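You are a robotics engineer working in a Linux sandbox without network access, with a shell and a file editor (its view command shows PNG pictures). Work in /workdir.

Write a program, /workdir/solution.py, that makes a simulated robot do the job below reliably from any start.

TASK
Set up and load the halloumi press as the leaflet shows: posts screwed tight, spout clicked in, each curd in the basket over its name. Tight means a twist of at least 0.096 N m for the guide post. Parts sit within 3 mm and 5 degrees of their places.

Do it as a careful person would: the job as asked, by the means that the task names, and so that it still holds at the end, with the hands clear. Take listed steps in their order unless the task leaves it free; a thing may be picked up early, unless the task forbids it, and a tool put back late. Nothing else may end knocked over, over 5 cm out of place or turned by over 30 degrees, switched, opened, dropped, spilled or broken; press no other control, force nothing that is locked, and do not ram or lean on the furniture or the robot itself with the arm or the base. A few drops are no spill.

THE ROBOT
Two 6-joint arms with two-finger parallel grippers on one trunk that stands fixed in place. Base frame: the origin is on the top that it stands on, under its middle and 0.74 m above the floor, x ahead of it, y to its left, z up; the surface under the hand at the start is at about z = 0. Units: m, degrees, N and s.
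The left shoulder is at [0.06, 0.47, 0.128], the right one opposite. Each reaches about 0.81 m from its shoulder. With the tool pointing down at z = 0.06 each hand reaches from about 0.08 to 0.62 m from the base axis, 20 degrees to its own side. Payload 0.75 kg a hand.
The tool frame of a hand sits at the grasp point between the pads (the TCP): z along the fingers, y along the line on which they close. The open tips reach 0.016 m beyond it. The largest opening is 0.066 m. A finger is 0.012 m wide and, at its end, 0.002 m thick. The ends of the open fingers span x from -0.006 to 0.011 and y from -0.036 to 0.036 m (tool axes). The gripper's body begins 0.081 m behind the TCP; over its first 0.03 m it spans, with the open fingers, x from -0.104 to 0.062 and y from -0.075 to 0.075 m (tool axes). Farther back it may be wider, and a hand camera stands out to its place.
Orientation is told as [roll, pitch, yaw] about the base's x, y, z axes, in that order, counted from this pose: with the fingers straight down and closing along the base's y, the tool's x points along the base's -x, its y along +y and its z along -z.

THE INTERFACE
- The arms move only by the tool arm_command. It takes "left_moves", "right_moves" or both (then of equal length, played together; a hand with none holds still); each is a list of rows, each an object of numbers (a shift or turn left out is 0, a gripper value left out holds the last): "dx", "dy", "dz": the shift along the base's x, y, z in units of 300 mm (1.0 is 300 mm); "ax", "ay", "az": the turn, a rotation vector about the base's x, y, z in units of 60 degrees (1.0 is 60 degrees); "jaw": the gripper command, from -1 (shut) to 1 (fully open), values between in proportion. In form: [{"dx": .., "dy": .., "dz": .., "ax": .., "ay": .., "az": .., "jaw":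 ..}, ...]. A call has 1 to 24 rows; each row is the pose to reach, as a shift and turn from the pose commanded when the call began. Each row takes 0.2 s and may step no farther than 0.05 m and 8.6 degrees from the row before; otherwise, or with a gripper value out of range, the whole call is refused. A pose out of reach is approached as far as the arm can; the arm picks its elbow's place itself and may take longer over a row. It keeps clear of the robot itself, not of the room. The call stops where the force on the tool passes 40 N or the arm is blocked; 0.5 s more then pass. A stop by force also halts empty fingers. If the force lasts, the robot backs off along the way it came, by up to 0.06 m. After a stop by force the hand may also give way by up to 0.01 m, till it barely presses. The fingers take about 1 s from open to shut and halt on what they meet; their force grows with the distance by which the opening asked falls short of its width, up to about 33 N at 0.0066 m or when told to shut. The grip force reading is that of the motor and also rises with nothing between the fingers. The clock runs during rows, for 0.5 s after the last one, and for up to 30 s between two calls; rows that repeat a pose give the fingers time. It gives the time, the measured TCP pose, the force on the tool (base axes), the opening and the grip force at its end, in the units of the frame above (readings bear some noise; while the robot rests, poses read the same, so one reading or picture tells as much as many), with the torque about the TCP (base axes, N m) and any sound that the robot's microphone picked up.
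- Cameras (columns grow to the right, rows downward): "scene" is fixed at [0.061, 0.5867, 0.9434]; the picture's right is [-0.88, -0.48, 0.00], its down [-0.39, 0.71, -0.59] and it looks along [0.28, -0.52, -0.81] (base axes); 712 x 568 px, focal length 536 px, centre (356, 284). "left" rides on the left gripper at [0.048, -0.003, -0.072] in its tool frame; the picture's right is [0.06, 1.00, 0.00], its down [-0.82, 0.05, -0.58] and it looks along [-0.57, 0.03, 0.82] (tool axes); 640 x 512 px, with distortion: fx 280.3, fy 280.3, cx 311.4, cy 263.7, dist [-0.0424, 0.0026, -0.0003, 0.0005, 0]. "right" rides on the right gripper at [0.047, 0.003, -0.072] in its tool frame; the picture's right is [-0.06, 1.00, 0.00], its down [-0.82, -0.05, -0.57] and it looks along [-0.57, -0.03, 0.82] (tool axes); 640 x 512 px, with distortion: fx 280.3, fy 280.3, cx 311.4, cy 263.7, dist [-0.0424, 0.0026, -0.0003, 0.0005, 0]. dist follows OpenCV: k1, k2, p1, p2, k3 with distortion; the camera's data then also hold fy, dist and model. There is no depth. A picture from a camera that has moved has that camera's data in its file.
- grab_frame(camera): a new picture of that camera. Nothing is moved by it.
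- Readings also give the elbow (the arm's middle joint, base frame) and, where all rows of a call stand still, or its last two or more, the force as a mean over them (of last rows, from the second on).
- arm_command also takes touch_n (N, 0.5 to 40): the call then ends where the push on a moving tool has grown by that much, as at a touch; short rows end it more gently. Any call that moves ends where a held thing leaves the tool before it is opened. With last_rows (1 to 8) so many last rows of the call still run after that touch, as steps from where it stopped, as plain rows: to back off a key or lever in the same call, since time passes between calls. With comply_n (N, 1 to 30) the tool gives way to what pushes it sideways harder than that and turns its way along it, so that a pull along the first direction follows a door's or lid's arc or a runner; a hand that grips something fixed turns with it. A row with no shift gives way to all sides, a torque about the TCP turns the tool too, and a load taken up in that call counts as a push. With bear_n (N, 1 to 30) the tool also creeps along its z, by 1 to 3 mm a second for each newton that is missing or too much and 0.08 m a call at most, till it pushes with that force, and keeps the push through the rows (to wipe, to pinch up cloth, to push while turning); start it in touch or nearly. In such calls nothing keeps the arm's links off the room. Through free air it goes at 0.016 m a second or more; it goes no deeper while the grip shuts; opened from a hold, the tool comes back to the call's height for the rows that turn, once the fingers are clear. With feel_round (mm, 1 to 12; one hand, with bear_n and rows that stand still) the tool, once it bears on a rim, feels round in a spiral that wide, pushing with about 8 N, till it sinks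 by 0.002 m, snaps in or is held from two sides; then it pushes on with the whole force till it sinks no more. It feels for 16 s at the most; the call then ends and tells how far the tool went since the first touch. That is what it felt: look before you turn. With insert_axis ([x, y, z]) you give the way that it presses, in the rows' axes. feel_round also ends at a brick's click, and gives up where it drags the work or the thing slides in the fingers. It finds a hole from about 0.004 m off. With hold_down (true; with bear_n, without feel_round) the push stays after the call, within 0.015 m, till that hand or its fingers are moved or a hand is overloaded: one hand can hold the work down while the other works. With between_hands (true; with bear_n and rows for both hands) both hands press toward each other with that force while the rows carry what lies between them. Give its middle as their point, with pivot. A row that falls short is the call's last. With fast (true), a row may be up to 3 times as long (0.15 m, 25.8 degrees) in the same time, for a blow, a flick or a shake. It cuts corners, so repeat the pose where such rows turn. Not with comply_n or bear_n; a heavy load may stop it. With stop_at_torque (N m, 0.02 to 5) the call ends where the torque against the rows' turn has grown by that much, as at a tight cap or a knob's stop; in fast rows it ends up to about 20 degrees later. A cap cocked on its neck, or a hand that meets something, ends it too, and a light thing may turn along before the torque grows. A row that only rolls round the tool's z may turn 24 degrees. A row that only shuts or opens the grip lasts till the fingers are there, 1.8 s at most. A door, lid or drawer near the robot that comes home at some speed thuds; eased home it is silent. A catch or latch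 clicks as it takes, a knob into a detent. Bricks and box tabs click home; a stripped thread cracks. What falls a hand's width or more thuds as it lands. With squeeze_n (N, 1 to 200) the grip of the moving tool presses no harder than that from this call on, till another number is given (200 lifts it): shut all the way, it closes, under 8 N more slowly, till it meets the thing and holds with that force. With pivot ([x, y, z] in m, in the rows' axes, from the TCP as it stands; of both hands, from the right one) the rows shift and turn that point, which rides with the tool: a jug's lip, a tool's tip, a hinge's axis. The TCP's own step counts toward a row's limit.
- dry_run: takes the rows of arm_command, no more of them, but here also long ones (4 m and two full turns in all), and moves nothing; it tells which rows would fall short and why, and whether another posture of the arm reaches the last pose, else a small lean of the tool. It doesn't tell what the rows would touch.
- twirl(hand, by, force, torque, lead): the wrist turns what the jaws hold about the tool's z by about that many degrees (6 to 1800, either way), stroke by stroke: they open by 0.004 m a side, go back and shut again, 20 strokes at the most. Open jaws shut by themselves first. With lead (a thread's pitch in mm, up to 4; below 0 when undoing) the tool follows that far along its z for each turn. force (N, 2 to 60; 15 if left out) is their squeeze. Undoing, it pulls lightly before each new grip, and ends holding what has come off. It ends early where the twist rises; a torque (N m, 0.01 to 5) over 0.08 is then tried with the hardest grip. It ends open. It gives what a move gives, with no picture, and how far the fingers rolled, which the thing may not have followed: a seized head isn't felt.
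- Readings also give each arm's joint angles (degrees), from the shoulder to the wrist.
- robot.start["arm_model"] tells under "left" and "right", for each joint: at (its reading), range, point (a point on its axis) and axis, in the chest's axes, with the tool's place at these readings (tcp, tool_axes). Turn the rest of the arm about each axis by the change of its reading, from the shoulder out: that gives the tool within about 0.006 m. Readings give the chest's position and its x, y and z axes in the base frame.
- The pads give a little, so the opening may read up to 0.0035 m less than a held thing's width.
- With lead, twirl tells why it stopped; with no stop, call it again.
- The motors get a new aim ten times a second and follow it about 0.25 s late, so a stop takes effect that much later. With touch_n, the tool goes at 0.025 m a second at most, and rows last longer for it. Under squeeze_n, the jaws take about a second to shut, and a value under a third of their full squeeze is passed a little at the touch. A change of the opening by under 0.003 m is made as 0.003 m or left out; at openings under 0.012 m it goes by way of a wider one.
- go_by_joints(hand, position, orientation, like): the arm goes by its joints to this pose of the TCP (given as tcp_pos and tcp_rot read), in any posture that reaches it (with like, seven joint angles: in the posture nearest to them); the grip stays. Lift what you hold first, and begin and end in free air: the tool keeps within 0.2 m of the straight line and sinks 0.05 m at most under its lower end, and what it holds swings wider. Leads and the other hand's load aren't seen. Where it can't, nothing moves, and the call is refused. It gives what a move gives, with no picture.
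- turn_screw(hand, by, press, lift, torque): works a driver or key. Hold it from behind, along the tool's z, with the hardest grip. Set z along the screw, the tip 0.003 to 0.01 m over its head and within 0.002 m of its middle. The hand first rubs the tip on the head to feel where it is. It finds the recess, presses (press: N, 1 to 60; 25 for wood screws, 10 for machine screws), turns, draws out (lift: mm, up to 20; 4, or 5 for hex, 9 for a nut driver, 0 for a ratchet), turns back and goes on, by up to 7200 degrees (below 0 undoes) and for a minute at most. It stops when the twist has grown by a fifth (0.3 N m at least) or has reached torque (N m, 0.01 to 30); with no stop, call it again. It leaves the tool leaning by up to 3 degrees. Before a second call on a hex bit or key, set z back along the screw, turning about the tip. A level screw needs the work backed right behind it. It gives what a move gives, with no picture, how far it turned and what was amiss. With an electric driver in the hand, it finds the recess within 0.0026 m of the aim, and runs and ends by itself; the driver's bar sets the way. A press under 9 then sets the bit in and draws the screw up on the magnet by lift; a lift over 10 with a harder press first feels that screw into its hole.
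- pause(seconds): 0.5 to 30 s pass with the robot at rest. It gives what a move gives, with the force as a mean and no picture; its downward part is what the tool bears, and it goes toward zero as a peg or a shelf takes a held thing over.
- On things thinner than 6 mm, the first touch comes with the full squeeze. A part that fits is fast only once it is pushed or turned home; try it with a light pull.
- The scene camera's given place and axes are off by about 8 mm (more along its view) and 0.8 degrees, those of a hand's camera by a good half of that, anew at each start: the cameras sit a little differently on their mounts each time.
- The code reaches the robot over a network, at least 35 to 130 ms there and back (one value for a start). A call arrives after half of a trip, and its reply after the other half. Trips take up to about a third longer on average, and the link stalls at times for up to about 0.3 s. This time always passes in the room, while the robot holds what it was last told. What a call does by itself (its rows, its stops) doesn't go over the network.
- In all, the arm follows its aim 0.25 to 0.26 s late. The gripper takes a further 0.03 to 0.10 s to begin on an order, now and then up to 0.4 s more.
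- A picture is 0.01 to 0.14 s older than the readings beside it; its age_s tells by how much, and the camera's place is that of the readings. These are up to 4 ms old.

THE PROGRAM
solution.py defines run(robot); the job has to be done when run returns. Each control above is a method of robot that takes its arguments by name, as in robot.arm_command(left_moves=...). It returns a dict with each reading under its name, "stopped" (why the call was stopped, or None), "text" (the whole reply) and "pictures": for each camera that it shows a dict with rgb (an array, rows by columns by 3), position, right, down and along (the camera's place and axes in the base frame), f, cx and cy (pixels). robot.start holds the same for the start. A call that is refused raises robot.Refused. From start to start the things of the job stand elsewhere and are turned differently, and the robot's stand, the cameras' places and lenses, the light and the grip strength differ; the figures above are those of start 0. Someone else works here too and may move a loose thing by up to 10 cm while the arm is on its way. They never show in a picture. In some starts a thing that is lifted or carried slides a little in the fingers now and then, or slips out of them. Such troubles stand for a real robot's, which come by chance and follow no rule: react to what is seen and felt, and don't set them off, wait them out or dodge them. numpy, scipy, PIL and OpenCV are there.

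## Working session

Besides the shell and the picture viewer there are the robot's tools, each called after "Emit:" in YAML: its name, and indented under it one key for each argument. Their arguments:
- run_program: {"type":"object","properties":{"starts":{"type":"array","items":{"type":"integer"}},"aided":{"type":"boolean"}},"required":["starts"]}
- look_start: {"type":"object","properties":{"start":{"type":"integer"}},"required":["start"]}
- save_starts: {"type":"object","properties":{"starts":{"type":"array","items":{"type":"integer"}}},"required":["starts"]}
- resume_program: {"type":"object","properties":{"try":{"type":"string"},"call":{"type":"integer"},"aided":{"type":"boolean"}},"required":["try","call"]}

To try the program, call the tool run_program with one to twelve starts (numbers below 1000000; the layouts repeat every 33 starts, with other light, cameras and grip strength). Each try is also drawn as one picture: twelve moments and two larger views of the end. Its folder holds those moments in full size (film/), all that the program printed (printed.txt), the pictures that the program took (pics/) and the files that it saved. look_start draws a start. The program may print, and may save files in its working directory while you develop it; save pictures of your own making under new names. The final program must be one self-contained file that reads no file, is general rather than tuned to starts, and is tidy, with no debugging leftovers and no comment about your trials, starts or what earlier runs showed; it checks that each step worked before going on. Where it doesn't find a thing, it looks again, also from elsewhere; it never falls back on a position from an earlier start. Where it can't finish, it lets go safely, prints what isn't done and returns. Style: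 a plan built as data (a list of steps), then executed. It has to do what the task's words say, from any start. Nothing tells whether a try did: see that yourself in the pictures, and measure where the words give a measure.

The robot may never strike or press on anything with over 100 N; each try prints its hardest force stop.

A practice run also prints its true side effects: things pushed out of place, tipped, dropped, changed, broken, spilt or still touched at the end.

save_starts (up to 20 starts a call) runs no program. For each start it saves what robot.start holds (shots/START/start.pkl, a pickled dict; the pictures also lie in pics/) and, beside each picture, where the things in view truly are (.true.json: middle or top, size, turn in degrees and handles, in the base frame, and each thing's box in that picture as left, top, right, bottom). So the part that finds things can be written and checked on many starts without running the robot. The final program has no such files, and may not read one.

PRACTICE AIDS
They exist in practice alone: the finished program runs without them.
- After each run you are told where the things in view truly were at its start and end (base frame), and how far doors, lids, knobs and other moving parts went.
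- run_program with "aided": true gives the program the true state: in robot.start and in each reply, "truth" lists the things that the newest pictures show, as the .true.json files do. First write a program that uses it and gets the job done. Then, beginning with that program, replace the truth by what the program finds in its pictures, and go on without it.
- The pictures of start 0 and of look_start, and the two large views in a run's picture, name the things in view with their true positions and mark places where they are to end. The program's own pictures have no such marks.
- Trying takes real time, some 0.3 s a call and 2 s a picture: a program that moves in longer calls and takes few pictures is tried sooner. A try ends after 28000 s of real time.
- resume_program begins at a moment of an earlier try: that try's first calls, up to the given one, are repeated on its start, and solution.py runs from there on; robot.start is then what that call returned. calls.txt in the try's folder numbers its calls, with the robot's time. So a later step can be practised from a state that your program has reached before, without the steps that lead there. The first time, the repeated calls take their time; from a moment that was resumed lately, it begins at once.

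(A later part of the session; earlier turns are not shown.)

```bash
cd /workdir && cat src/g_planning.py; cat x_dev.py x_e1.py
```

```text
# ------------------------------------------------------------------- planning

@dataclass
class Hold:
    """A point of a thing that the pads close on, so far from the fingertips, with the tool headed one of these ways.
    The fingers come to it open by the gap beyond its width. A hold that sways about the thing's x is for moving it aside."""
    point: tuple
    width: float
    depth: float
    yaws: tuple = (0,)
    cost: float = 0.0
    gap: float = 22.0
    sway: float = 0.0


@dataclass
class Handling:
    """Squeeze and weight are in newtons. The gates are the heights over its place, in millimetres, at which
    the thing has to be well aimed, and it may come to rest by the slack above its place. It comes down at a slant
    along its own x, and looks alike in so many turns. Where its place doesn't guide it, the hand has to centre it."""
    holds: list
    squeeze: float
    weight: float
    gates: tuple
    slack: float = 2.5
    slant: float = 0.0
    symmetry: int = 24
    guided: bool = True


ANY_YAW = tuple(range(0, 360, 15))
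FULL_SQUEEZE = 200
HANDLING = {
    "post": Handling([Hold((0, 0, 45), 18, 7), Hold((0, 0, 75), 18, 7, cost=0.5),
                      *[Hold((0, 0, z), 18, 5, cost=3, gap=12) for z in (32, 65, 100)]],
                     FULL_SQUEEZE, 1.0, (14,), 6.5, symmetry=48),
    "cup": Handling([Hold((0, 0, 41), 50, 12)], 10, 0.6, (10,)),
    "spout": Handling([Hold((12, 0, 13), 23.6, 5, (0, 180)),
                       *[Hold((12, 0, 13), 23.6, 5, (0, 180), 3, 11, sway) for sway in (0, -10, 10, -20, 20)]],
                      FULL_SQUEEZE, 0.2, (24.5, 9.5), 4.3, 0.11, 1),
    "basket": Handling([Hold((0, 0, 32), 56, 12)], 12, 0.2, (9,), guided=False),
    "curd": Handling([Hold((0, 0, 42), 48, 7)], 4, 0.7, (38,), guided=False),
    "follower": Handling([Hold((0, 0, 23), 17.5, 9)], 20, 0.15, (5,), guided=False),
    "beam": Handling([*[Hold((0, y, 12), 36, 7, (90, 270), abs(y) / 30) for y in (-40, -20, 0, 20, 40)],
                      *[Hold((0, y, 38), 12, 14, ANY_YAW, 3) for y in (-PEG_Y, PEG_Y)]],
                     FULL_SQUEEZE, 1.2, (53,), symmetry=2),
    "weight": Handling([Hold((0, 0, 22), 50, 12)], FULL_SQUEEZE, 4.0, (44,)),
}
FINGERTIP = np.array([2.5, 0, 16.5]) * MM
LIFT, HOVER, STANDOFF, CRUISING_HEIGHT = 25 * MM, 10 * MM, 58 * MM, 62 * MM
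EASY_LOW = np.array([-100, -70, 62, -70, 40, -135]) * DEG
EASY_HIGH = np.array([100, 55, 150, 70, 105, 135]) * DEG
MARGINS = (2, 5, 10, 18, 30)
FINGER_CROWDING = np.array([np.inf, 5, 1, 0.3, 0.1, 0])
BODY_CROWDING = np.array([np.inf, np.inf, 4, 1.2, 0.3, 0])
FOREARM = np.array([(0, 0, -45), (35, 0, -25), (-35, 0, -25), (0, 35, -25), (0, -35, -25)]) * MM
NO_CARGO = np.zeros((0, 3))
PARKED = (-15, 0.25, 0.3, 0, 0, 0)
WAYS_OUT = np.array([(0, 0, 40), (30, 0, 15), (-30, 0, 15), (0, 30, 15), (0, -30, 15)]) * MM
RISES = np.outer([90, 150, 230], UP) * MM
COST_OF_A_LEG = 4
STROKE_STEP, STROKE_OPENING, STROKE_PINCH = 5, 38 * MM, np.array([0, 0, 7]) * MM


def stance(arm, inward, radius, height, tilt, sway, roll):
    """Joint angles of a pose that is given round the arm's own base, alike for both arms."""
    side = SIDE[arm.hand]
    outward = about_z(-side * inward * DEG)
    axes = outward @ about_x(side * sway * DEG) @ tool_axes(0, tilt * DEG) @ about_z(side * roll * DEG)
    return backward(arm.shoulder, pose(arm.shoulder * [1, 1, 0] + outward @ [radius, 0, height], axes))


def strain(q):
    """0 for an easy posture, more toward the joints' limits, and endless beyond them."""
    share = np.maximum((EASY_LOW - q) / (EASY_LOW - JOINT_LOW), (q - EASY_HIGH) / (JOINT_HIGH - EASY_HIGH)).clip(0)
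    return np.where(share < 1, 3 * share ** 2, np.inf).sum(-1)


def standoff(T):
    return shifted(T, STANDOFF * unit(UP - T[..., :3, 2]))


def hand_points(opening):
    """The skin of the fingers and that of the rest of the gripper, in the tool's axes."""
    fingers = np.vstack([shape.skin + [0, side * opening / 2, 0] for side, shape in FINGERS.items()])
    blade = fingers[:, 2] > -40 * MM
    return fingers[blade], np.vstack([fingers[~blade][::3], GRIPPER_BODY.skin])


class Relief:
    """Height maps of all that stands on the table, each widened by one of the margins."""
    CORNER, SIZE = np.array([-0.15, -1.0]), np.array([1050, 2000])

    def __init__(self, things):
        skin = np.vstack([FIXTURES.skin, *[apply(thing.pose, thing.shape.skin) for thing in things]])
        heights = np.zeros(self.SIZE, np.int16)
        np.maximum.at(heights.reshape(-1), self.cells(skin), np.rint(skin[:, 2] / MM).astype(np.int16))
        heights[int((TABLE_TOP[1, 0] - self.CORNER[0]) / MM):] = 2000
        self.layers = []
        for margin, step in zip(MARGINS, np.diff([0, *MARGINS])):
            heights = cv2.dilate(heights, cv2.getStructuringElement(cv2.MORPH_ELLIPSE, (2 * step + 1,) * 2))
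            self.layers.append(heights.reshape(-1) + margin // 2)

    def cells(self, points):
        x, y = [((points[..., i] - self.CORNER[i]) / MM).astype(int).clip(0, self.SIZE[i] - 1) for i in (0, 1)]
        return x * self.SIZE[1] + y

    def room(self, points):
        """How many of the margins each set of points keeps."""
        cells, heights = self.cells(points), points[..., 2] / MM
        row, column = np.nonzero(heights < self.layers[-1][cells])
        kept = sum(heights[row, column] >= layer[cells[row, column]] for layer in self.layers)
        room = np.full(len(points), len(MARGINS))
        np.minimum.at(room, row, kept)
        return room

    def crowding(self, arm, q, opening, cargo=NO_CARGO):
        """The cost of how near each posture brings the arm and its cargo to anything."""
        T, joints, _ = forward(arm.shoulder, q)
        fingers, body = hand_points(opening)
        forearm = np.linspace(joints[:, 2], joints[:, 4], 12, axis=1)[:, :, None] + FOREARM
        body = np.concatenate([apply(T, body), forearm.reshape(len(q), -1, 3)], 1)
        return FINGER_CROWDING[self.room(apply(T, np.vstack([fingers, cargo])))] + BODY_CROWDING[self.room(body)]

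    def add_crowding(self, costs, arm, q, opening):
        """Adds to the costs that are finite the crowding of their postures, and their nearness to shunned ones."""
        for shunned in arm.shunned:
            costs += 8 * (1 - np.abs(q - shunned).max(1) / (15 * DEG)).clip(0)
        finite = np.flatnonzero(np.isfinite(costs))
        for batch in np.split(finite, range(100, len(finite), 100)) if len(finite) else ():
            costs[batch] += self.crowding(arm, q[batch], opening)


@dataclass
class Grasp:
    """The tool's pose in the thing's frame, and the point of the tool at which the pads touch."""
    tool: np.ndarray
    pinch: np.ndarray
    width: float
    opening: float
    cost: float
    square: bool


@functools.cache
def grasps_of(kind):
    """For each of the kind's holds, the grasps in which only the pads touch it."""
    skin, groups = cKDTree(SHAPES[kind].skin), []
    for hold in HANDLING[kind].holds:
        pinch, grasps = FINGERTIP - hold.depth * MM * UP, []
        for yaw, tilt in itertools.product(hold.yaws, range(-132, 133, 6) if kind == "post" else range(-32, 57, 8)):
            tool = pose(np.array(hold.point) * MM, about_x(hold.sway * DEG) @ tool_axes(yaw * DEG, tilt * DEG)) @ pose(-pinch)
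            grasp = Grasp(tool, pinch, hold.width * MM, min((hold.width + hold.gap) * MM, WIDEST), hold.cost, not hold.sway)
            gaps = [skin.query(apply(tool, points), distance_upper_bound=0.01)[0].min()
                    for points in hand_points(grasp.opening)]
            if gaps[0] > 2 * MM and gaps[1] > 7 * MM:
                grasps.append(grasp)
        groups.append(grasps)
    return [grasps for grasps in groups if grasps]


def grasp_costs(arm, kind, groups, T, relief, rise):
    """For each of these grasps of a thing at T: its cost, and the turn about the thing's own axis that it is best made with."""
    count, costs = HANDLING[kind].symmetry, []
    spins = pose(rotation=about_z(np.arange(count) * 2 * np.pi / count))
    for grasps in groups:
        tools = (T @ spins @ np.array([grasp.tool for grasp in grasps])[:, None]).reshape(-1, 4, 4)
        q = backward(arm.shoulder, np.stack([tools, shifted(tools, rise * UP), standoff(tools)]))
        cost = strain(q).max(0) + (lean(-tools) / (40 * DEG)) ** 2 + (tools[:, 2, 1] / 0.25) ** 2 + grasps[0].cost / 2
        cost[(np.ptp(q, axis=0).max(1) > 60 * DEG) | (cost > 15)] = np.inf
        relief.add_crowding(cost, arm, q[0], grasps[0].opening)
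        costs.append(cost.reshape(len(grasps), count))
    costs = np.vstack(costs)
    return costs.min(1), spins[costs.argmin(1)]


@dataclass
class Leg:
    """One carry: the arm takes the thing with this grasp and sets it down at the target."""
    arm: Arm
    grasp: Grasp
    target: np.ndarray
    final: bool
    cost: float


def free_spots(kind, relief, most=36):
    """Poses at which a thing may be set down on the way, with the most room round it."""
    rests = [pose(rotation=about_z(yaw)) @ LOOKS[kind].rest for yaw in yaws_of(45 if len(LOOKS[kind].yaws) > 1 else 360)]
    rests = [shifted(rest, -apply(rest, SHAPES[kind].centre) * [1, 1, 0]) for rest in rests] + [pose()] * (kind == "post")
    grid = np.stack(np.meshgrid(np.arange(0.06, 0.7, 0.015), np.arange(-0.5, 0.5, 0.015), [0.0]), -1).reshape(-1, 3)
    awkward = np.abs(grid[:, 1]) + 0.5 * np.abs(grid[:, 0] - 0.2)
    spots = []
    for rest in rests:
        outline = apply(rest, SHAPES[kind].skin[::1 + len(SHAPES[kind].skin) // 200]) * [1, 1, 0]
        cost = BODY_CROWDING[relief.room(grid[:, None] + outline + 15 * MM * UP)] + 4 * awkward
        cost[relief.room(grid[:, None] + outline + 4 * MM * UP) < 2] = np.inf
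        for _ in range(max(most // len(rests), 8)):
            if np.isfinite(cost.min()):
                spots.append(shifted(rest, grid[cost.argmin()]))
                cost[norm(grid - grid[cost.argmin()]) < 0.06] = np.inf
    return spots


def first_leg(arms, thing, goal, relief, spots=()):
    """The first carry of the cheapest way to the goal, straight or over some of the spots."""
    kind, poses = thing.kind, [goal, thing.pose, *spots]
    grasps = [(arm, grasp) for arm in arms for group in grasps_of(kind) for grasp in group]
    rises = [HANDLING[kind].gates[0] * MM + HOVER] + [LIFT] * (len(poses) - 1)
    costs, spins = zip(*[map(np.concatenate, zip(*[grasp_costs(arm, kind, grasps_of(kind), T, relief, rise) for arm in arms]))
                         for T, rise in zip(poses, rises)])
    costs[0][[not grasp.square for _, grasp in grasps]] = np.inf
    legs = np.array([cost + np.array(costs) for cost in costs])
    total, towards = sparse.csgraph.dijkstra(legs.min(2) + COST_OF_A_LEG, indices=0, return_predecessors=True)
    if not np.isfinite(total[1]):
        return Leg(None, None, None, False, np.inf)
    stop = towards[1]
    best = legs[1, stop].argmin()
    arm, grasp = grasps[best]
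    return Leg(arm, replace(grasp, tool=spins[1][best] @ grasp.tool),
               poses[stop] @ spins[stop][best] @ inverse(spins[1][best]), stop == 0, total[1])


def ways_down(leg, kind, spots, relief):
    """Carries that take a thing, held as on this leg, to one of the spots; the cheapest first."""
    legs = []
    for spot in spots:
        (cost,), (spin,) = grasp_costs(leg.arm, kind, [[leg.grasp]], spot, relief, LIFT)
        legs += [replace(leg, target=spot @ spin, final=False, cost=cost)] * bool(np.isfinite(cost))
    return sorted(legs, key=lambda way: way.cost)


def best_stroke(arms, axis, relief):
    """The arm, the tool's poses round the upright post and their pinch, for the best clockwise stroke."""
    options, steps = [], len(yaws_of(STROKE_STEP))
    spins = pose(rotation=about_z(-yaws_of(STROKE_STEP)))
    for arm, height, tilt in itertools.product(arms, (60, 85, 105), range(-60, 61, 10)):
        stroke = spins @ pose(height * MM * UP, tool_axes(0, tilt * DEG)) @ pose(-STROKE_PINCH)
        q = backward(arm.shoulder, axis @ stroke)
        cost = strain(q) + (tilt / 50) ** 2 + abs(height - 85) / 100
        cost += 0.2 * strain(backward(arm.shoulder, standoff(axis @ stroke)))
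        cost[np.abs(q - np.roll(q, 1, 0)).max(1) > 3 * STROKE_STEP * DEG] = np.inf
        relief.add_crowding(cost, arm, q, STROKE_OPENING)
        for sweep in (40, 60, 80, 100, 120, 160, 200, 240):
            windows = (np.arange(steps)[:, None] + np.arange(sweep // STROKE_STEP + 1)) % steps
            worst = cost[windows].max(1)
            options.append((worst.min() + 400 / sweep, arm, stroke[windows[worst.argmin()]]))
    cost, arm, stroke = min(options, key=lambda option: option[0])
    if not np.isfinite(cost):
        raise Trouble("no hand can turn the post")
    return arm, stroke


def route(arm, goal, relief):
    """Stretches of joint angles that lead from the arm's posture to the goal, clear of everything."""
    ends, parked, cargo = np.array([arm.q, goal]), stance(arm, *PARKED), arm.cargo_skin
    tools = arm.tool_at(ends)
    raised = np.array([*[shifted(tools, shift) for shift in (*WAYS_OUT, *RISES)], standoff(tools)])
    stops = [*backward(arm.shoulder, raised, np.minimum(ends[:, 2], 45 * DEG)), [np.r_[q[0], parked[1:5], q[5]] for q in ends]]
    stops = np.vstack([ends, np.vstack(stops).clip(JOINT_LOW, JOINT_HIGH)])
    lengths = np.abs((stops[:, None] - stops) * [1, 1, 1, 0.5, 0.5, 0.3]).max(2)
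    costs, paths = lengths + 0.15, {}
    ways_out = [{0, 2 + 2 * i} for i in range(len(WAYS_OUT))]
    while True:
        total, towards = sparse.csgraph.dijkstra(costs, indices=1, return_predecessors=True)
        if not np.isfinite(total[0]):
            raise Trouble(f"the {arm.hand} arm has no clear way")
        chain = [0]
        while chain[-1] != 1:
            chain.append(towards[chain[-1]])
        links = list(zip(chain, chain[1:]))
        if all(link in paths for link in links):
            return [paths[link] for link in links]
        for a, b in set(links) - set(paths):
            paths[a, b] = np.linspace(stops[a], stops[b], 4 + int(lengths[a, b] / (1.2 * DEG)))
            paths[b, a] = paths[a, b][::-1]
            tools = arm.tool_at(paths[a, b])
            low = apply(tools[1:], np.vstack([FINGERTIP, cargo]))[..., 2].min(1) < CRUISING_HEIGHT
            crowding = relief.crowding(arm, paths[a, b][1:-1], arm.opening, cargo)
            crowding = crowding.clip(0, 30 if {a, b} in ways_out else np.inf)
            costs[a, b] = costs[b, a] = costs[a, b] + 20 * norm(np.diff(tools[:, :2, 3], axis=0)) @ low + crowding.sum()


def viewpoints(arms, points, relief, count, distance, facing=UP):
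    """Arms and postures from which the points are seen, from that side and in several directions."""
    rng, middle, options = np.random.default_rng(0), points.mean(0), []
    for arm in arms if count else ():
        yaw, tilt, roll, down, aside, reach = rng.uniform([-180, 0, -180, 2, -25, 0.8], [180, 70, 180, 20, 25, 1.4], (4000, 6)).T
        axes = tool_axes(yaw * DEG, tilt * DEG) @ about_z(roll * DEG)
        sight = axes @ about_y(-down * DEG) @ about_x(aside * DEG) @ UP
        eyes = middle - sight * distance * reach[:, None]
        q = backward(arm.shoulder, pose(eyes - axes @ arm.mount[:3, 3], axes))
        cost = strain(q) + 2 * reach + 0.5 / (-sight @ facing).clip(1e-3) ** 2 + (aside / 30) ** 2
        best = cost.argsort()[:300]
        q, sight, eyes, cost = q[best], sight[best], eyes[best], cost[best]
        rays = points + (eyes[:, None] - points) * np.linspace(0.08, 1, 40)[:, None, None, None]
        cost += 10 * (rays[..., 2] / MM < relief.layers[0][relief.cells(rays)]).any(0).mean(1)
        relief.add_crowding(cost, arm, q, WIDEST)
        options += zip(cost, [arm] * len(q), q, sight)
    chosen = []
    for _ in range(count):
        def cost_of(option):
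            return option[0] + sum(4 * max(0, 1 - norm(option[3] - other[3]) / 0.6) for other in chosen)
        chosen.append(min(options, key=cost_of))
    return sorted([(arm, q) for cost, arm, q, _ in chosen if np.isfinite(cost)], key=lambda option: option[0].hand)
# ---- dev harness
import pickle, os, re, time, copy, traceback
np.set_printoptions(precision=1,suppress=True,linewidth=190)
START=int(re.search(r'start(\d+)',os.getcwd()).group(1)) if 'start' in os.getcwd() else -1
RUN=os.path.basename(os.getcwd())
S6=np.repeat([1e3,1/DEG],3)
class Counted:
    def __init__(s,robot,n=0): s.__dict__.update(r=robot,n=n,start=robot.start,Refused=robot.Refused)
    def __getattr__(s,k):
        f=getattr(s.r,k)
        def g(*a,**kw):
            s.__dict__['n']+=1; return f(*a,**kw)
        return g
ROBOT=None
def say(*a):
    with open('log.txt','a') as f: print('[%d]'%ROBOT.n,*a,file=f)
def shout(*a): say(*a); print('[%d]'%ROBOT.n,*a,flush=True)
def armstate(a): return {k:v for k,v in a.__dict__.items() if k not in('robot','reply','cargo')}
def save(shop,label=''):
    os.makedirs('/workdir/state',exist_ok=True)
    d=dict(arms=[armstate(a) for a in shop.arms],things=[dict(t.__dict__) for t in shop.things],extra=dict(names=shop.names,carried=None,busy=None),parts={PLAN.index(k):shop.things.index(v) for k,v in shop.parts.items()},seated=[PLAN.index(k) for k in shop.seated])
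    pickle.dump(d,open(f'/workdir/state/{RUN}_{ROBOT.n}.pkl','wb')); say('SAVED',label)
def restore(robot,run,n):
    global ROBOT
    ROBOT=Counted(robot,n); d=pickle.load(open(f'/workdir/state/{run}_{n}.pkl','rb'))
    shop=Workshop.__new__(Workshop); shop.arms=[]; shop.__dict__.update(d['extra'])
    for s in d['arms']:
        a=Arm.__new__(Arm); a.__dict__.update(s); a.cargo=None; a.robot=ROBOT; a.read(robot.start); shop.arms.append(a)
    shop.things=[Thing(**t) for t in d['things']]; shop.parts={PLAN[k]:shop.things[v] for k,v in d['parts'].items()}
    shop.seated={PLAN[k] for k in d['seated']}
    return shop
def fresh(robot):
    global ROBOT
    ROBOT=Counted(robot); return Workshop(ROBOT)
def overlay(v,items,name,others=()):
    P=[v.project(apply(T,s.points[v.outline(s,T,others)])) for s,T in items]
    A=np.vstack(P) if sum(map(len,P)) else np.array([[320,256.]])
    half=int(np.clip(np.ptp(A,axis=0).max()/2+35,90,256)); c=(A.min(0)+A.max(0))/2
    x0=int(np.clip(c[0]-half,0,640-2*half)); y0=int(np.clip(c[1]-half,0,512-2*half)); scale=260/half
    im=cv2.resize(v.rgb[y0:y0+2*half,x0:x0+2*half,::-1],(520,520),interpolation=cv2.INTER_CUBIC)
    for p in P:
        for u in (p-[x0,y0]+.5)*scale-.5: cv2.circle(im,(int(round(u[0]*8)),int(round(u[1]*8))),5,(255,255,0),-1,cv2.LINE_AA,3)
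    os.makedirs('ov',exist_ok=True); cv2.imwrite(f'ov/{name}.jpg',cv2.rotate(im,cv2.ROTATE_180))
_look=Arm.look
def look(a):
    v=_look(a); v.call=ROBOT.n; return v
Arm.look=look
_best=best_fit
def best_fit(shape,T,views,doubt,plays,others):
    U,found=_best(shape,T,views,doubt,plays,others)
    kind=([k for k,s in SHAPES.items() if s is shape]+['board'])[0]; st=traceback.extract_stack()
    caller=[f.name for f in st[:-1] if f.name not in('refit','board_shift','<genexpr>','<listcomp>')][-1]
    d=twist_between(T,U); A=views[0].tool[:3,:3] if caller=='fit_in_hand' else np.eye(3)
    c=shape.centre if kind!='board' else apply(inverse(T),np.mean([v.tool[:3,3] for v in views],0))
    say('   ',caller,kind,'found %.2f'%found,'moved',np.r_[(apply(U,c)-apply(T,c))@A,d[3:]@A]*S6)
    with open('fits.pkl','ab') as f: pickle.dump(dict(n=ROBOT.n,caller=caller,kind=kind,T=T,U=U,found=found,doubt=doubt,plays=plays,views=[dict(call=v.call,hand=v.arm.hand,tool=v.tool,pose=v.pose,opening=v.opening) for v in views],others=[(o.kind,o.pose) for o in others]),f)
    for i,v in enumerate(views[-2:]): overlay(v,[(shape,U)],'%04d_%s_%s%s'%(ROBOT.n,kind,caller,'_%d'%v.call if caller in('measure','find_again','locate_board') else ''),others)
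    return U,found
def state(a): return 'w %.1f f %.1f F %s M %s'%(a.opening*1e3,a.reply[a.hand+'_finger_force'],np.array(a.reply[a.hand+'_wrist_force']),a.reply[a.hand+'_moment'])
_send=Arm.send
def send(a,c,**o):
    try: _send(a,c,**o)
    finally:
        for line in a.reply['text'].split('\n'):
            if line.strip() and not re.match('time:|(left|right)(_| joints allow)|chest |stops so far',line): say('   !!',line[:200])
Arm.send=send
_balk=Arm.balk
def balk(a,reason): say('   BALK',a.hand,reason,'q',a.q/DEG,'tcp',a.tool[:3,3]*1e3,state(a)); _balk(a,reason)
Arm.balk=balk
_grip=Arm.grip
def peek(a,kind,U,label):
    v=a.look(); T,f=_best(SHAPES[kind],U,[v],spread_of(1.5,1.5,.3,.5,.5,.1),[spread_of(3,3)],[])
    say('    peek',label,kind,'%.2f'%f,twist_between(U,T)*S6,state(a)); overlay(v,[(SHAPES[kind],U)],'%04d_%s_%s'%(ROBOT.n,kind,label)); return T
_let_go=Hands.let_go
PEEK=None
def let_go(s):
    global PEEK
    a=s.busy[0]; t=a.cargo
    PEEK=(t.kind,t.pose) if t is not None and t.kind in('curd','follower') and a.holding else None
    try: _let_go(s)
    finally:
        if PEEK: peek(a,*PEEK,'away')
        PEEK=None
Hands.let_go=let_go
def grip(a,o,*s,**k):
    if PEEK: peek(a,*PEEK,'held')
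    _grip(a,o,*s,**k)
    if PEEK: peek(a,*PEEK,'open')
    if o==0: say('    grip',state(a))
Arm.grip=grip
_settle=Arm.settle
def settle(a,T,tip,*r,**k):
    m0=a.miss(T,tip); n=ROBOT.n; TRACE.clear()
    try: _settle(a,T,tip,*r,**k)
    finally: say('    settle',m0[:3]*1e3,'->',a.miss(T,tip)*S6,'in',ROBOT.n-n,*(['trace',np.array(TRACE)[:,:3].ravel()*1e3] if len(TRACE)>4 else []))
Arm.settle=settle
_lower=Hands.lower
def lower(s,a,T,way,foot,end,arc):
    n=ROBOT.n; TRACE.clear(); g=_lower(s,a,T,way,foot,end,arc); say('    lower to %.0f: %.1f'%(end*1e3,g*1e3),'lateral',np.array(TRACE)[:,:2].ravel()*1e3 if TRACE else '','z',np.array(TRACE)[:,2]*1e3 if TRACE else '','rot',a.miss(T,foot)[3:]/DEG,state(a)); return g
TRACE=[]; _inch=Arm.inch
def inch(a,T,tip,arc,free=True): _inch(a,T,tip,arc,free); TRACE.append(a.miss(T,tip))
Arm.inch=inch
Hands.lower=lower
def describe(t,leg): say(t.kind,t.flavour,t.centre*1e3,leg.arm.hand,'tilt %.0f/%.0f'%(lean(-t.pose@leg.grasp.tool)/DEG,lean(-leg.target@leg.grasp.tool)/DEG),'pinch',apply(leg.grasp.tool,leg.grasp.pinch)*1e3,'cost %.1f'%leg.cost,'->',leg.target[:3,3]*1e3,'final' if leg.final else '')
def dump(arms,views,name,**more):
    A={a.hand:armstate(a) for a in arms}
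    V=[{**v.__dict__,'arm':v.arm.hand,'colour':None,'rgb':cv2.imencode('.png',v.rgb)[1]} for v in views]
    pickle.dump(dict(arms=A,views=V,**more),open(name,'wb'))
_calibrate=calibrate
def calibrate(arms,views):
    e=_calibrate(arms,views); say('calibrated %.2f'%e); dump(arms,views,'survey.pkl'); return e
_take=Hands.take
def take(s,t,leg): describe(t,leg); _take(s,t,leg)
Hands.take=take
_drive=Arm.drive
def drive(a,T,free=True,relax=True):
    q0,c0,f0=a.q,a.command,a.friction
    _drive(a,T,free,relax)
    with open('drives.pkl','ab') as f: pickle.dump(dict(n=ROBOT.n,hand=a.hand,q0=q0,c0=c0,T=T[-2:],rows=len(T),q1=a.q,c1=a.command,f=f0,free=free,relax=relax,load=a.load,offsets=a.offsets,caller=traceback.extract_stack()[-2].name),f)
    if not relax: say('    stroke Mz %.2f'%a.twist,'w %.1f'%(a.opening*1e3),'off',a.miss(a.tool_at(T[-1]),STROKE_PINCH)[:3]*1e3)
    elif a.load<0: say('    press',a.load,a.miss(a.tool_at(T[-1]),STROKE_PINCH)*S6,state(a))
Arm.drive=drive
_merit=merit_of
def merit_of(t,found,views,others):
    m=_merit(t,found,views,others)
    if traceback.extract_stack()[-2].name=='refit': say('      merit %.2f'%m)
    return m
_measure=Workshop.measure
def measure(s,step,count):
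    r=_measure(s,step,count); t=s.parts[step]; m=inverse(step.place(s.board))@t.pose
    say('    PLACE',t.kind,np.r_[apply(m,t.shape.centre)-t.shape.centre,turn_of(m[:3,:3])]*S6,'misfit %.2f'%r,'board',s.board.pose[:2,3]*1e3,'%.2f'%(heading(s.board.pose)/DEG)); return r
Workshop.measure=measure
_fit=Workshop.fit
def fit(s,step,tol):
    try: _fit(s,step,tol)
    except Trouble as e: shout('TROUBLE step',PLAN.index(step),e); raise
Workshop.fit=fit
for _n in ('free_hands','locate_board','find_again','search_table','set_down','stand_down'):
    def _w(s,*a,_f=getattr(Workshop,_n),_n=_n):
        say('  --',_n,*[t.kind for t in a if hasattr(t,'kind')])
        try: _f(s,*a)
        except Trouble as e: shout('  FAILED',_n,e); raise
    setattr(Workshop,_n,_w)
def work(shop,steps):
    try:
        for i in steps:
            step=PLAN[i]; say('=== STEP',i,step.kind,'friction',*[np.round(a.friction/DEG,2).tolist() for a in shop.arms]); save(shop)
            shop.complete(step)
        save(shop); shout('DONE')
    except (Trouble,Defeat) as e: shout('GIVEN UP',i,e)
    finally: shop.stand_down()
def run(robot):
    shop=fresh(robot); shop.survey(); shop.read_names(); say(shop.names,[(t.flavour,t.lost) for t in shop.all_of('curd')])
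    work(shop,range(len(PLAN)))
```

```bash
cd /workdir && ls runs/031_start7 | head -30; cat lg.sh; . ./lg.sh; grep -n "TROUBLE\|STEP\|PLACE cup" runs/031_start7/log.txt | cut -c1-170 | head -60
```

```text
calls.txt
drives.pkl
film
film.png
fits.pkl
log.txt
ov
pics
printed.txt
solution.py
survey.pkl
lg () 
{ 
    awk -v a=$2 -v b=$3 '{n=substr($1,2)+0; if(n>=a&&n<=b)print}' runs/$1/log.txt | awk '{$1=$1};1' | cut -c1-230
}
3:[61] === STEP 0 post friction [0.31, 0.2, 0.22, 0.09, 0.0, 0.15] [0.33, 0.24, 0.23, 0.05, 0.05, 0.09]
119:[232] === STEP 1 post friction [0.29, 0.23, 0.16, 0.09, 0.02, 0.03] [0.3, 0.27, 0.25, 0.07, 0.03, 0.08]
227:[383] === STEP 2 cup friction [0.34, 0.21, 0.08, 0.09, 0.09, 0.06] [0.27, 0.29, 0.16, 0.09, 0.08, 0.1]
247:[429]     PLACE cup [ 1.   1.8  3.6  8.1 -4.8  0. ] misfit 1.89 board [437.2  65.6] 8.06
255:[451]     PLACE cup [ 1.   1.8  3.7  8.3 -4.8  0. ] misfit 1.92 board [437.   65.8] 8.02
256:[451] TROUBLE step 2 the cup doesn't sit in its place
279:[502]     PLACE cup [-0.   0.1  2.9 -1.4  6.3 -0. ] misfit 1.28 board [437.6  65.6] 7.79
287:[526]     PLACE cup [-0.1 -0.   3.  -1.6  6.8 -0. ] misfit 1.40 board [436.7  65.6] 7.84
288:[526] TROUBLE step 2 the cup doesn't sit in its place
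311:[575]     PLACE cup [ 0.2  0.1  2.8 -6.5 -1.4  0. ] misfit 1.33 board [437.9  65.7] 7.96
319:[596]     PLACE cup [ 0.3  0.3  2.7 -6.4 -1.3  0. ] misfit 1.30 board [436.5  65.9] 7.87
320:[596] TROUBLE step 2 the cup doesn't sit in its place
343:[640]     PLACE cup [-0.3 -1.   0.2  0.  -0.2  0. ] misfit 0.26 board [437.8  65.9] 7.98
344:[640] === STEP 3 spout friction [0.33, 0.24, 0.24, 0.0, 0.19, 0.08] [0.28, 0.29, 0.25, 0.07, 0.05, 0.0]
391:[731] === STEP 4 basket friction [0.31, 0.21, 0.11, 0.03, 0.13, 0.02] [0.28, 0.3, 0.29, 0.05, 0.04, 0.04]
413:[770] === STEP 5 basket friction [0.31, 0.19, 0.14, 0.04, 0.08, 0.03] [0.28, 0.31, 0.26, 0.09, 0.03, 0.0]
435:[808] === STEP 6 basket friction [0.32, 0.22, 0.08, 0.02, 0.05, 0.04] [0.32, 0.32, 0.24, 0.09, 0.0, 0.0]
457:[849] === STEP 7 basket friction [0.34, 0.28, 0.17, 0.05, 0.08, 0.01] [0.33, 0.27, 0.21, 0.06, 0.02, 0.0]
479:[895] === STEP 8 curd friction [0.33, 0.21, 0.15, 0.01, 0.05, 0.0] [0.31, 0.28, 0.22, 0.08, 0.05, 0.02]
510:[971] === STEP 9 curd friction [0.32, 0.22, 0.1, 0.01, 0.03, 0.0] [0.31, 0.29, 0.27, 0.0, 0.07, 0.0]
541:[1040] === STEP 10 curd friction [0.34, 0.28, 0.25, 0.06, 0.0, 0.0] [0.33, 0.28, 0.25, 0.04, 0.03, 0.0]
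580:[1139] TROUBLE step 10 the curd doesn't sit in its place
608:[1204] === STEP 11 curd friction [0.28, 0.27, 0.15, 0.06, 0.15, 0.06] [0.35, 0.29, 0.28, 0.08, 0.01, 0.0]
639:[1285] === STEP 12 follower friction [0.3, 0.3, 0.21, 0.06, 0.11, 0.08] [0.35, 0.29, 0.26, 0.09, 0.0, 0.0]
670:[1339] === STEP 13 follower friction [0.29, 0.26, 0.19, 0.05, 0.01, 0.0] [0.3, 0.28, 0.21, 0.04, 0.07, 0.0]
701:[1389] === STEP 14 follower friction [0.33, 0.24, 0.23, 0.04, 0.13, 0.03] [0.27, 0.3, 0.31, 0.03, 0.06, 0.04]
732:[1435] === STEP 15 follower friction [0.31, 0.28, 0.24, 0.01, 0.05, 0.02] [0.29, 0.25, 0.26, 0.02, 0.09, 0.01]
763:[1487] === STEP 16 beam friction [0.29, 0.25, 0.23, 0.06, 0.07, 0.01] [0.31, 0.26, 0.27, 0.09, 0.09, 0.0]
808:[1576] === STEP 17 weight friction [0.25, 0.24, 0.28, 0.09, 0.14, 0.13] [0.34, 0.23, 0.22, 0.09, 0.12, 0.0]
829:[1631] === STEP 18 weight friction [0.36, 0.26, 0.18, 0.07, 0.18, 0.0] [0.31, 0.25, 0.27, 0.09, 0.09, 0.0]
```

```bash
cd /workdir && . ./lg.sh; lg 031_start7 383 640; cat runs/031_start7/printed.txt | cut -c1-400 | head -20
```

```text
[383] measure board found 0.83 moved [-0.3 -0. -0.5 -0. 0. 0.1]
[383] measure board found 0.88 moved [ 0.3 -0.6 -0.9 -0. 0. -0. ]
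[383] measure board found 0.88 moved [-0. 0.6 -0.9 -0. -0. 0. ]
[383] measure post found 0.85 moved [-0.4 -0.1 -0.2 0.2 -0.3 -0. ]
[383] merit 0.82
[383] PLACE post [-0.4 -0.1 -0.2 0.2 -0.4 -0. ] misfit 0.10 board [437.5 65.4] 7.90
[383] === STEP 2 cup friction [0.34, 0.21, 0.08, 0.09, 0.09, 0.06] [0.27, 0.29, 0.16, 0.09, 0.08, 0.1]
[383] SAVED
[383] cup [ 251.5 -292. 23. ] right tilt 16/16 pinch [ 0. -0. 41.] cost 4.6 -> [333.5 51. 8.7] final
[390] sight cup found 1.00 moved [ 0.3 1. -0.6 -0. 0. 0. ]
[390] merit 0.89
[391] settle [-0.5 0.1 0.8] -> [-0.5 0.1 0.8 0.1 0.1 0.1] in 0
[392] sight cup found 1.00 moved [-0.2 0. -0. -0. -0. 0. ]
[392] merit 0.84
[393] settle [ 0.2 0. -1.3] -> [ 0.2 0. -1.3 0.2 0.1 -0.3] in 0
[394] grip w 50.2 f 8.4 F [ 0.2 -0.1 0.2] M [-0.01, 0.04, -0.03]
[396] fit_in_hand cup found 0.99 moved [ 0.5 -0.1 -0.1 -0. -0. -0. ]
[400] fit_in_hand cup found 1.00 moved [-1.3 0.4 -0.3 0. 0. 0. ]
[400] aim board found 0.82 moved [-0.5 0. -1.3 0. -0. 0. ]
[404] settle [ -2.6 0.7 -12.4] -> [0.4 0.4 0.9 0.5 0.2 0. ] in 4
[411] lower to 0: 2.0 lateral [-0.8 -1.1 -0.8 -1.2 -0.7 -1.2 0.7 -0.1 -1.1 -2.3 -0.7 -2.2 -0.8 -1.5] z [-1.1 0.1 -1.3 -2.6 -3.6 -4.4 -6. ] rot [-0.1 0.3 0.3] w 49.0 f 8.4 F [-0.9 -3.3 1.1] M [-0.01, 0.06, -0.07]
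[429] measure board found 0.68 moved [-0.4 -0.1 -1. -0. -0. 0.2]
[429] measure board found 0.86 moved [ 1.1 0.3 -0.7 0. -0. -0.1]
[429] measure board found 0.90 moved [-0.3 0.3 -1.3 0. -0.1 -0.1]
[429] measure cup found 0.96 moved [ 0.7 1.9 3.6 8.7 -3.6 0. ]
[429] merit 0.98
[429] PLACE cup [ 1. 1.8 3.6 8.1 -4.8 0. ] misfit 1.89 board [437.2 65.6] 8.06
[451] measure board found 0.68 moved [-0.3 0.2 -0.9 0. -0.1 -0. ]
[451] measure board found 0.84 moved [ 0.9 -0. -0.6 -0. -0. -0.1]
[451] measure board found 0.91 moved [ 0.1 0.2 -1.3 0. -0. -0.1]
[451] measure board found 0.78 moved [-0.4 0.2 -0.8 0. -0.1 -0.1]
[451] measure board found 0.85 moved [-0.9 0.4 -1.7 0. -0. -0.1]
[451] measure cup found 0.95 moved [ 0.7 2. 3.7 8.9 -3.6 0. ]
[451] merit 0.90
[451] PLACE cup [ 1. 1.8 3.7 8.3 -4.8 0. ] misfit 1.92 board [437. 65.8] 8.02
[451] TROUBLE step 2 the cup doesn't sit in its place
[451] -- free_hands
[451] -- locate_board
[463] locate_board board found 0.88 moved [ 0.8 -0.3 -0.6 0. -0. -0.2]
[463] locate_board board found 0.87 moved [-0. -0.1 -0.6 0. -0. -0. ]
[463] cup [334.5 53.4 35.4] left tilt 15/8 pinch [ 0. -0. 41.] cost 4.5 -> [333.8 51.4 8.7] final
[468] sight cup found 1.00 moved [ 0.4 -0.3 -0.8 0. 0. 0. ]
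[468] merit 1.19
[471] settle [-0.4 1.2 -0.5] -> [ 0.1 0.5 0.5 -0.1 -0.1 0. ] in 2
[472] sight cup found 1.00 moved [-0.2 0.3 0.2 0. 0. 0. ]
[472] merit 1.13
[474] settle [-0.9 0.9 -3.4] -> [-0.2 -0.7 1. -0.4 -0.1 -0. ] in 1
[475] grip w 50.3 f 7.9 F [ 0.9 -1.3 0. ] M [0.13, -0.01, 0.02]
[477] fit_in_hand cup found 1.00 moved [ 0.7 0.7 -0.6 -0.1 -0.2 -0. ]
[480] fit_in_hand cup found 0.99 moved [-0.2 -0.7 0.1 -0.1 -0.2 -0. ]
[480] aim board found 0.81 moved [ 0.2 -0.3 -0.7 0. 0. 0.2]
[481] settle [ -1.1 -3. -10.2] -> [-0. 0.2 -0.9 0. -0.1 -0. ] in 1
[487] lower to 0: 0.1 lateral [ 0.3 -1. -0.1 -0.7 -0.5 0.8 -1.7 1.2 -1.4 0.8 -0.2 -0.5] z [-0.1 -0.2 -2.1 -3.3 -3.4 -4.1] rot [ 0.1 0. -0.2] w 49.5 f 8.7 F [-0.6 3.5 0.3] M [0.11, 0.02, 0.03]
[502] measure board found 0.82 moved [-0.2 -0. -1. 0. -0. 0. ]
[502] measure board found 0.89 moved [ 0.1 -0.3 -1. 0. -0. 0.1]
[502] measure board found 0.78 moved [-0.6 0.3 -1. 0. -0. 0. ]
[502] measure cup found 0.92 moved [-0. 0.1 2.9 -2.3 6. -0. ]
[502] merit 0.99
[502] PLACE cup [-0. 0.1 2.9 -1.4 6.3 -0. ] misfit 1.28 board [437.6 65.6] 7.79
[526] measure board found 0.73 moved [-1.2 -0.2 -1. 0.1 -0.1 0.1]
[526] measure board found 0.84 moved [ 1.2 -0.4 -0.5 -0. -0. 0.2]
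[526] measure board found 0.85 moved [-0.4 0.2 -0.8 0.1 -0. -0.1]
[526] measure board found 0.86 moved [-0.1 0.3 -1.3 0.1 -0.1 0. ]
[526] measure board found 0.74 moved [-0.1 -0.1 -0.8 -0. -0.1 -0.1]
[526] measure cup found 0.93 moved [-0.1 -0.1 3. -2.5 6.5 -0. ]
[526] merit 0.92
[526] PLACE cup [-0.1 -0. 3. -1.6 6.8 -0. ] misfit 1.40 board [436.7 65.6] 7.84
[526] TROUBLE step 2 the cup doesn't sit in its place
[526] -- free_hands
[526] -- locate_board
[537] locate_board board found 0.89 moved [ 1.1 -0.1 -0.8 0. 0. 0. ]
[537] locate_board board found 0.90 moved [ 0.1 -0.1 -0.8 0. 0. 0. ]
[537] cup [333.6 51.2 34.7] left tilt 2/8 pinch [ 0. -0. 41.] cost 4.2 -> [333.7 51.2 8.7] final
[542] sight cup found 0.99 moved [ 0.2 0.2 -0.5 -0. 0. 0. ]
[542] merit 1.14
[544] settle [ 0.1 0.7 -1. ] -> [ 0.1 0.1 0.2 -0.3 -0.1 0.1] in 1
[545] sight cup found 0.99 moved [ 0. -0.1 0.1 -0. 0. 0. ]
[545] merit 1.12
[548] settle [-0.5 0.7 -3. ] -> [ 0.4 0.1 -0.3 -0.1 -0.3 -0. ] in 2
[549] grip w 50.0 f 8.5 F [0.3 0.3 0.4] M [0.05, -0.06, 0.04]
[551] fit_in_hand cup found 1.00 moved [-0.1 0.2 -0. 0. -0.1 0. ]
[554] fit_in_hand cup found 0.99 moved [ 0.2 -0.2 -0.3 0. -0.2 0. ]
[554] aim board found 0.87 moved [ 0.3 0. -0.4 0. 0. 0.1]
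[555] settle [ 1.8 -1.3 -12. ] -> [-0.2 -0.1 -0.3 0.1 -0.1 -0.2] in 1
[561] lower to 0: 0.4 lateral [-0.5 0.5 -0.3 0.5 -0.8 0.5 -1.3 0.5 -1.6 0.6 -1.6 0.6] z [ 0.6 -1.9 -2.7 -3.8 -5. -6.4] rot [0.8 0. 0.1] w 48.5 f 8.8 F [-2.5 4.7 3.1] M [-0.06, -0.09, 0.11]
[575] measure board found 0.69 moved [ 0.2 -0.2 -0.5 0. -0. 0.1]
[575] measure board found 0.84 moved [ 0.3 0. -0.8 0. -0.1 -0.1]
[575] measure board found 0.81 moved [-1.6 0.2 -0.8 0.1 -0. -0.1]
[575] measure cup found 0.99 moved [ 0.2 0.2 2.8 -6.3 -2.3 0. ]
[575] merit 1.09
[575] PLACE cup [ 0.2 0.1 2.8 -6.5 -1.4 0. ] misfit 1.33 board [437.9 65.7] 7.96
[596] measure board found 0.76 moved [-1.6 0.2 -0.9 0.1 -0.1 -0.1]
[596] measure board found 0.87 moved [ 1.5 -0.3 -1.1 0. 0. 0.1]
[596] measure board found 0.86 moved [-0.4 0. -0.9 0.1 -0. -0.1]
[596] measure board found 0.90 moved [-0.1 -0. -1. 0.1 -0. 0. ]
[596] measure board found 0.74 moved [ 0.1 0.2 -1. 0.1 -0. -0. ]
[596] measure cup found 0.95 moved [ 0.2 0.3 2.7 -6.1 -2.2 0. ]
[596] merit 0.94
[596] PLACE cup [ 0.3 0.3 2.7 -6.4 -1.3 0. ] misfit 1.30 board [436.5 65.9] 7.87
[596] TROUBLE step 2 the cup doesn't sit in its place
[596] -- free_hands
[596] -- locate_board
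[607] locate_board board found 0.90 moved [ 1.3 -0.2 -0.6 0. 0.1 0. ]
[607] locate_board board found 0.91 moved [ 0.2 -0.1 -0.6 0. 0.1 0. ]
[607] cup [334. 51.6 34.4] left tilt 10/8 pinch [ 0. 0. 41.] cost 4.4 -> [333.7 51.3 8.7] final
[612] sight cup found 1.00 moved [ 0.3 -0.1 -0.4 -0. 0. -0. ]
[612] merit 1.18
[613] settle [-0.1 0.4 -0.7] -> [-0.1 0.4 -0.7 0.2 0.1 0. ] in 0
[614] sight cup found 1.00 moved [-0.2 0. 0.1 -0. 0. -0. ]
[614] merit 1.15
[616] settle [ 0.4 0.6 -1.7] -> [ 0.4 -0.2 -0. -0.3 -0.1 -0. ] in 1
[617] grip w 50.5 f 8.2 F [ 0.7 -0.4 0.6] M [-0.09, 0.02, -0.02]
[619] fit_in_hand cup found 0.99 moved [ 0.2 0.1 -0.4 -0. -0.2 -0. ]
[622] fit_in_hand cup found 0.99 moved [ 0.2 -0.1 -0.2 -0. -0.2 -0. ]
[622] aim board found 0.84 moved [ 0.4 -0.1 -0.5 0. 0. 0. ]
[624] settle [ -0.6 -0.8 -11.4] -> [ 0.2 -0.4 -0.1 -0.2 -0.2 0. ] in 2
[628] lower to 0: 0.5 lateral [ 0.4 0.8 0.4 -0.3 -0.5 -0. -0.1 0.3] z [-0.1 -2.1 -1. -2.5] rot [-0.3 -0.3 0.1] w 50.3 f 8.6 F [ 0.5 -1.2 1.4] M [0.18, -0.04, -0.04]
[640] measure board found 0.71 moved [ 0.1 -0. -0.7 0. -0. 0.1]
[640] measure board found 0.88 moved [ 0.2 -0. -0.6 0. -0. -0.1]
[640] measure board found 0.80 moved [-1.2 0.2 -1.1 0.1 -0. -0.1]
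[640] measure cup found 0.99 moved [-0.1 -1.1 0.2 0.1 -0.2 0. ]
[640] merit 1.06
[640] PLACE cup [-0.3 -1. 0.2 0. -0.2 0. ] misfit 0.26 board [437.8 65.9] 7.98
[640] === STEP 3 spout friction [0.33, 0.24, 0.24, 0.0, 0.19, 0.08] [0.28, 0.29, 0.25, 0.07, 0.05, 0.0]
[640] SAVED
[640] spout [433.6 293.1 8. ] left tilt 25/25 pinch [12. 0. 13.] cost 20.1 -> [189.8 130. 0. ]
[451] TROUBLE step 2 the cup doesn't sit in its place
[526] TROUBLE step 2 the cup doesn't sit in its place
[596] TROUBLE step 2 the cup doesn't sit in its place
[1139] TROUBLE step 10 the curd doesn't sit in its place
[1683] DONE
```

```bash
cd /workdir && grep -H "left the tool\|isn't seen in its" runs/02[7-9]_*/log.txt runs/03*/log.txt | cut -c1-260 | grep -v "TROUBLE" | sed 's/runs\///; s/\/log.txt//' ; ls -d runs/02[7-9]_* runs/03* | wc -l
```

```text
027_start21:[415]    !! stopped in row 13 (right hand): the held thing left the tool; the commanded pose is now the measured one
028_start21:[1684]    !! stopped in row 10 (left hand): the held thing left the tool; the commanded pose is now the measured one
028_start5:[73]    !! stopped in row 4 (right hand): the held thing left the tool; the commanded pose is now the measured one
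031_start13:[445]    BALK left stopped in row 7 (left hand): the held thing left the tool; the commanded pose is now the measured one q [-69.9  28.7  49.8   7.6 100.5  96.1] tcp [253.9  15.6 221.4] w 20.3 f 0.1 F [-2.4  4.  -2.1] M [-0.06, -0.09, 
031_start13:[445]    !! stopped in row 7 (left hand): the held thing left the tool; the commanded pose is now the measured one
031_start13:[447]    BALK left the cup isn't seen in its fingers q [-69.9  37.6  65.7   8.3  76.6  93.5] tcp [266.4 -11.4  60.4] w 0.0 f 2.7 F [-1.   1.3 -0.9] M [0.13, 0.01, -0.05]
031_start21:[427]    BALK left stopped in row 5 (left hand): the held thing left the tool; the commanded pose is now the measured one q [-59.8  27.2  77.    0.1  75.6   6.3] tcp [302.8  54.   91.6] w 0.0 f 24.6 F [-0.5 -0.2  0. ] M [0.07, 0.09, -0
031_start21:[427]    !! stopped in row 5 (left hand): the held thing left the tool; the commanded pose is now the measured one
031_start21:[1272]    BALK right the beam isn't seen in its fingers q [ 80.5   6.6 120.4 -41.1  47.5  93.6] tcp [ 217.1 -116.6   66.3] w 11.0 f 32.4 F [-1.3  1.2 -2.5] M [-0.04, -0.05, -0.09]
031_start5:[216]    BALK left stopped in row 6 (left hand): the held thing left the tool; the commanded pose is now the measured one q [-35.9  32.8  50.4   0.1  97.8   1.1] tcp [470.7 172.9 182.2] w 0.0 f 24.4 F [-0.3  0.2  0.4] M [-0.04, -0.06, 0
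031_start5:[216]    !! stopped in row 6 (left hand): the held thing left the tool; the commanded pose is now the measured one
031_start5:[802]    BALK left stopped in row 10 (left hand): the held thing left the tool; the commanded pose is now the measured one q [-81.9  37.9  67.8 -25.3  50.4  50.5] tcp [  80.  -138.2   76.7] w 32.0 f 0.0 F [ 0.2 -1.6 -0.6] M [0.02, -0.03
031_start5:[802]    !! stopped in row 10 (left hand): the held thing left the tool; the commanded pose is now the measured one
031_start5:[804]    BALK left the curd isn't seen in its fingers q [-81.8  38.8  68.8 -25.8  49.1  51. ] tcp [  80.6 -137.2   63.5] w 0.0 f 4.8 F [-0.8  1.6 -1.7] M [-0.1, -0.02, -0.04]
031_start5:[1458]    BALK left stopped in row 6 (left hand): the held thing left the tool; the commanded pose is now the measured one q [-87.5   2.  105.1  33.5  58.7 -73. ] tcp [171.8  60.  169.4] w 0.0 f 24.5 F [ 0.2  1.9 -2. ] M [-0.07, -0.03, 
031_start5:[1458]    !! stopped in row 6 (left hand): the held thing left the tool; the commanded pose is now the measured one
33
```

```bash
cd /workdir && grep -H "TROUBLE\|FAILED\|GIVEN\|DONE" runs/03*/log.txt | cut -c1-160 | sed 's/runs\///; s/\/log.txt//; s/TROUBLE//' 
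```

```text
030_start22:[475]  step 3 the spout doesn't click in
030_start22:[947]  step 10 the curd doesn't sit in its place
030_start22:[1113]  step 13 the follower isn't where it was
030_start22:[1480] DONE
030_start23:[878]  step 10 the curd doesn't sit in its place
030_start23:[1170]  step 15 the follower isn't where it was
030_start23:[1425] DONE
030_start25:[417]  step 2 the cup isn't where it was
030_start25:[902]  step 9 the curd doesn't sit in its place
030_start25:[1241]  step 13 the follower doesn't sit in its place
030_start25:[1412]  step 15 the follower doesn't sit in its place
030_start25:[1477]  step 15 the follower doesn't sit in its place
030_start25:[1549]  step 15 the follower doesn't sit in its place
030_start25:[1622]  step 15 the follower doesn't sit in its place
030_start25:[1896] DONE
030_start26:[556]  step 3 the spout doesn't go down into its place
030_start26:[618]  step 3 the left arm was stopped: it is held up
030_start26:[1197]  step 11 the curd doesn't sit in its place
030_start26:[1686] DONE
030_start27:[400]  step 2 the cup isn't where it was
030_start27:[787]  step 8 the curd doesn't sit in its place
030_start27:[1391] DONE
030_start29:[747]  step 8 the curd doesn't sit in its place
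030_start29:[1281]  step 16 the right arm was stopped: it is held up
030_start29:[1439]  step 17 the right arm was stopped: it is held up
030_start29:[1564] DONE
030_start30:[1383] DONE
030_start31:[213]  step 1 no hand can bring the post to its place
030_start31:[225]  step 1 no hand can bring the post to its place
030_start31:[237]  step 1 no hand can bring the post to its place
030_start31:[249]  step 1 no hand can bring the post to its place
030_start31:[261]  step 1 no hand can bring the post to its place
030_start31:[273]  step 1 no hand can bring the post to its place
030_start31:[285]  step 1 no hand can bring the post to its place
030_start31:[297]  step 1 no hand can bring the post to its place
030_start31:[309]  step 1 no hand can bring the post to its place
030_start31:[321]  step 1 no hand can bring the post to its place
030_start31:[321] GIVEN UP 1 no hand can bring the post to its place
031_start11:[296]  step 1 the post doesn't go down into its place
031_start11:[1424] DONE
031_start13:[99]  step 0 the post isn't where it was
031_start13:[445]  step 2 the left arm was stopped: stopped in row 7 (left hand): the held thing left the tool; the commanded pose is now th
031_start13:[447]   FAILED set_down the cup can't be set down
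031_start13:[447]   FAILED free_hands the cup can't be set down
031_start13:[698] GIVEN UP 2 a cup isn't found
031_start18:[504]  step 2 the cup doesn't sit in its place
031_start18:[776]  step 7 the left arm was stopped: it is held up
031_start18:[1643] DONE
031_start19:[1458] DONE
031_start21:[427]  step 3 the left arm was stopped: stopped in row 5 (left hand): the held thing left the tool; the commanded pose is now th
031_start21:[1272]  step 16 the right arm was stopped: the beam isn't seen in its fingers
031_start21:[1589] DONE
031_start26:[673]  step 7 the left arm was stopped: it is held up
031_start26:[840]  step 8 the curd doesn't sit in its place
031_start26:[948]  step 9 the right arm has no straight way there
031_start26:[1591] DONE
031_start31:[444]  step 3 the spout isn't where it was
031_start31:[1539] DONE
031_start32:[239]  step 1 the board isn't where it was
031_start32:[585]  step 3 the right arm was stopped: it is held up
031_start32:[1565] DONE
031_start5:[216]  step 0 the left arm was stopped: stopped in row 6 (left hand): the held thing left the tool; the commanded pose is now the
031_start5:[802]  step 9 the left arm was stopped: stopped in row 10 (left hand): the held thing left the tool; the commanded pose is now th
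031_start5:[804]   FAILED set_down the curd can't be set down
031_start5:[804]   FAILED free_hands the curd can't be set down
031_start5:[937]  step 9 the curd doesn't sit in its place
031_start5:[967]  step 9 the fingers didn't close on the curd
031_start5:[1458]  step 16 the left arm was stopped: stopped in row 6 (left hand): the held thing left the tool; the commanded pose is now t
031_start5:[1679] DONE
031_start7:[451]  step 2 the cup doesn't sit in its place
031_start7:[526]  step 2 the cup doesn't sit in its place
031_start7:[596]  step 2 the cup doesn't sit in its place
031_start7:[1139]  step 10 the curd doesn't sit in its place
031_start7:[1683] DONE
```

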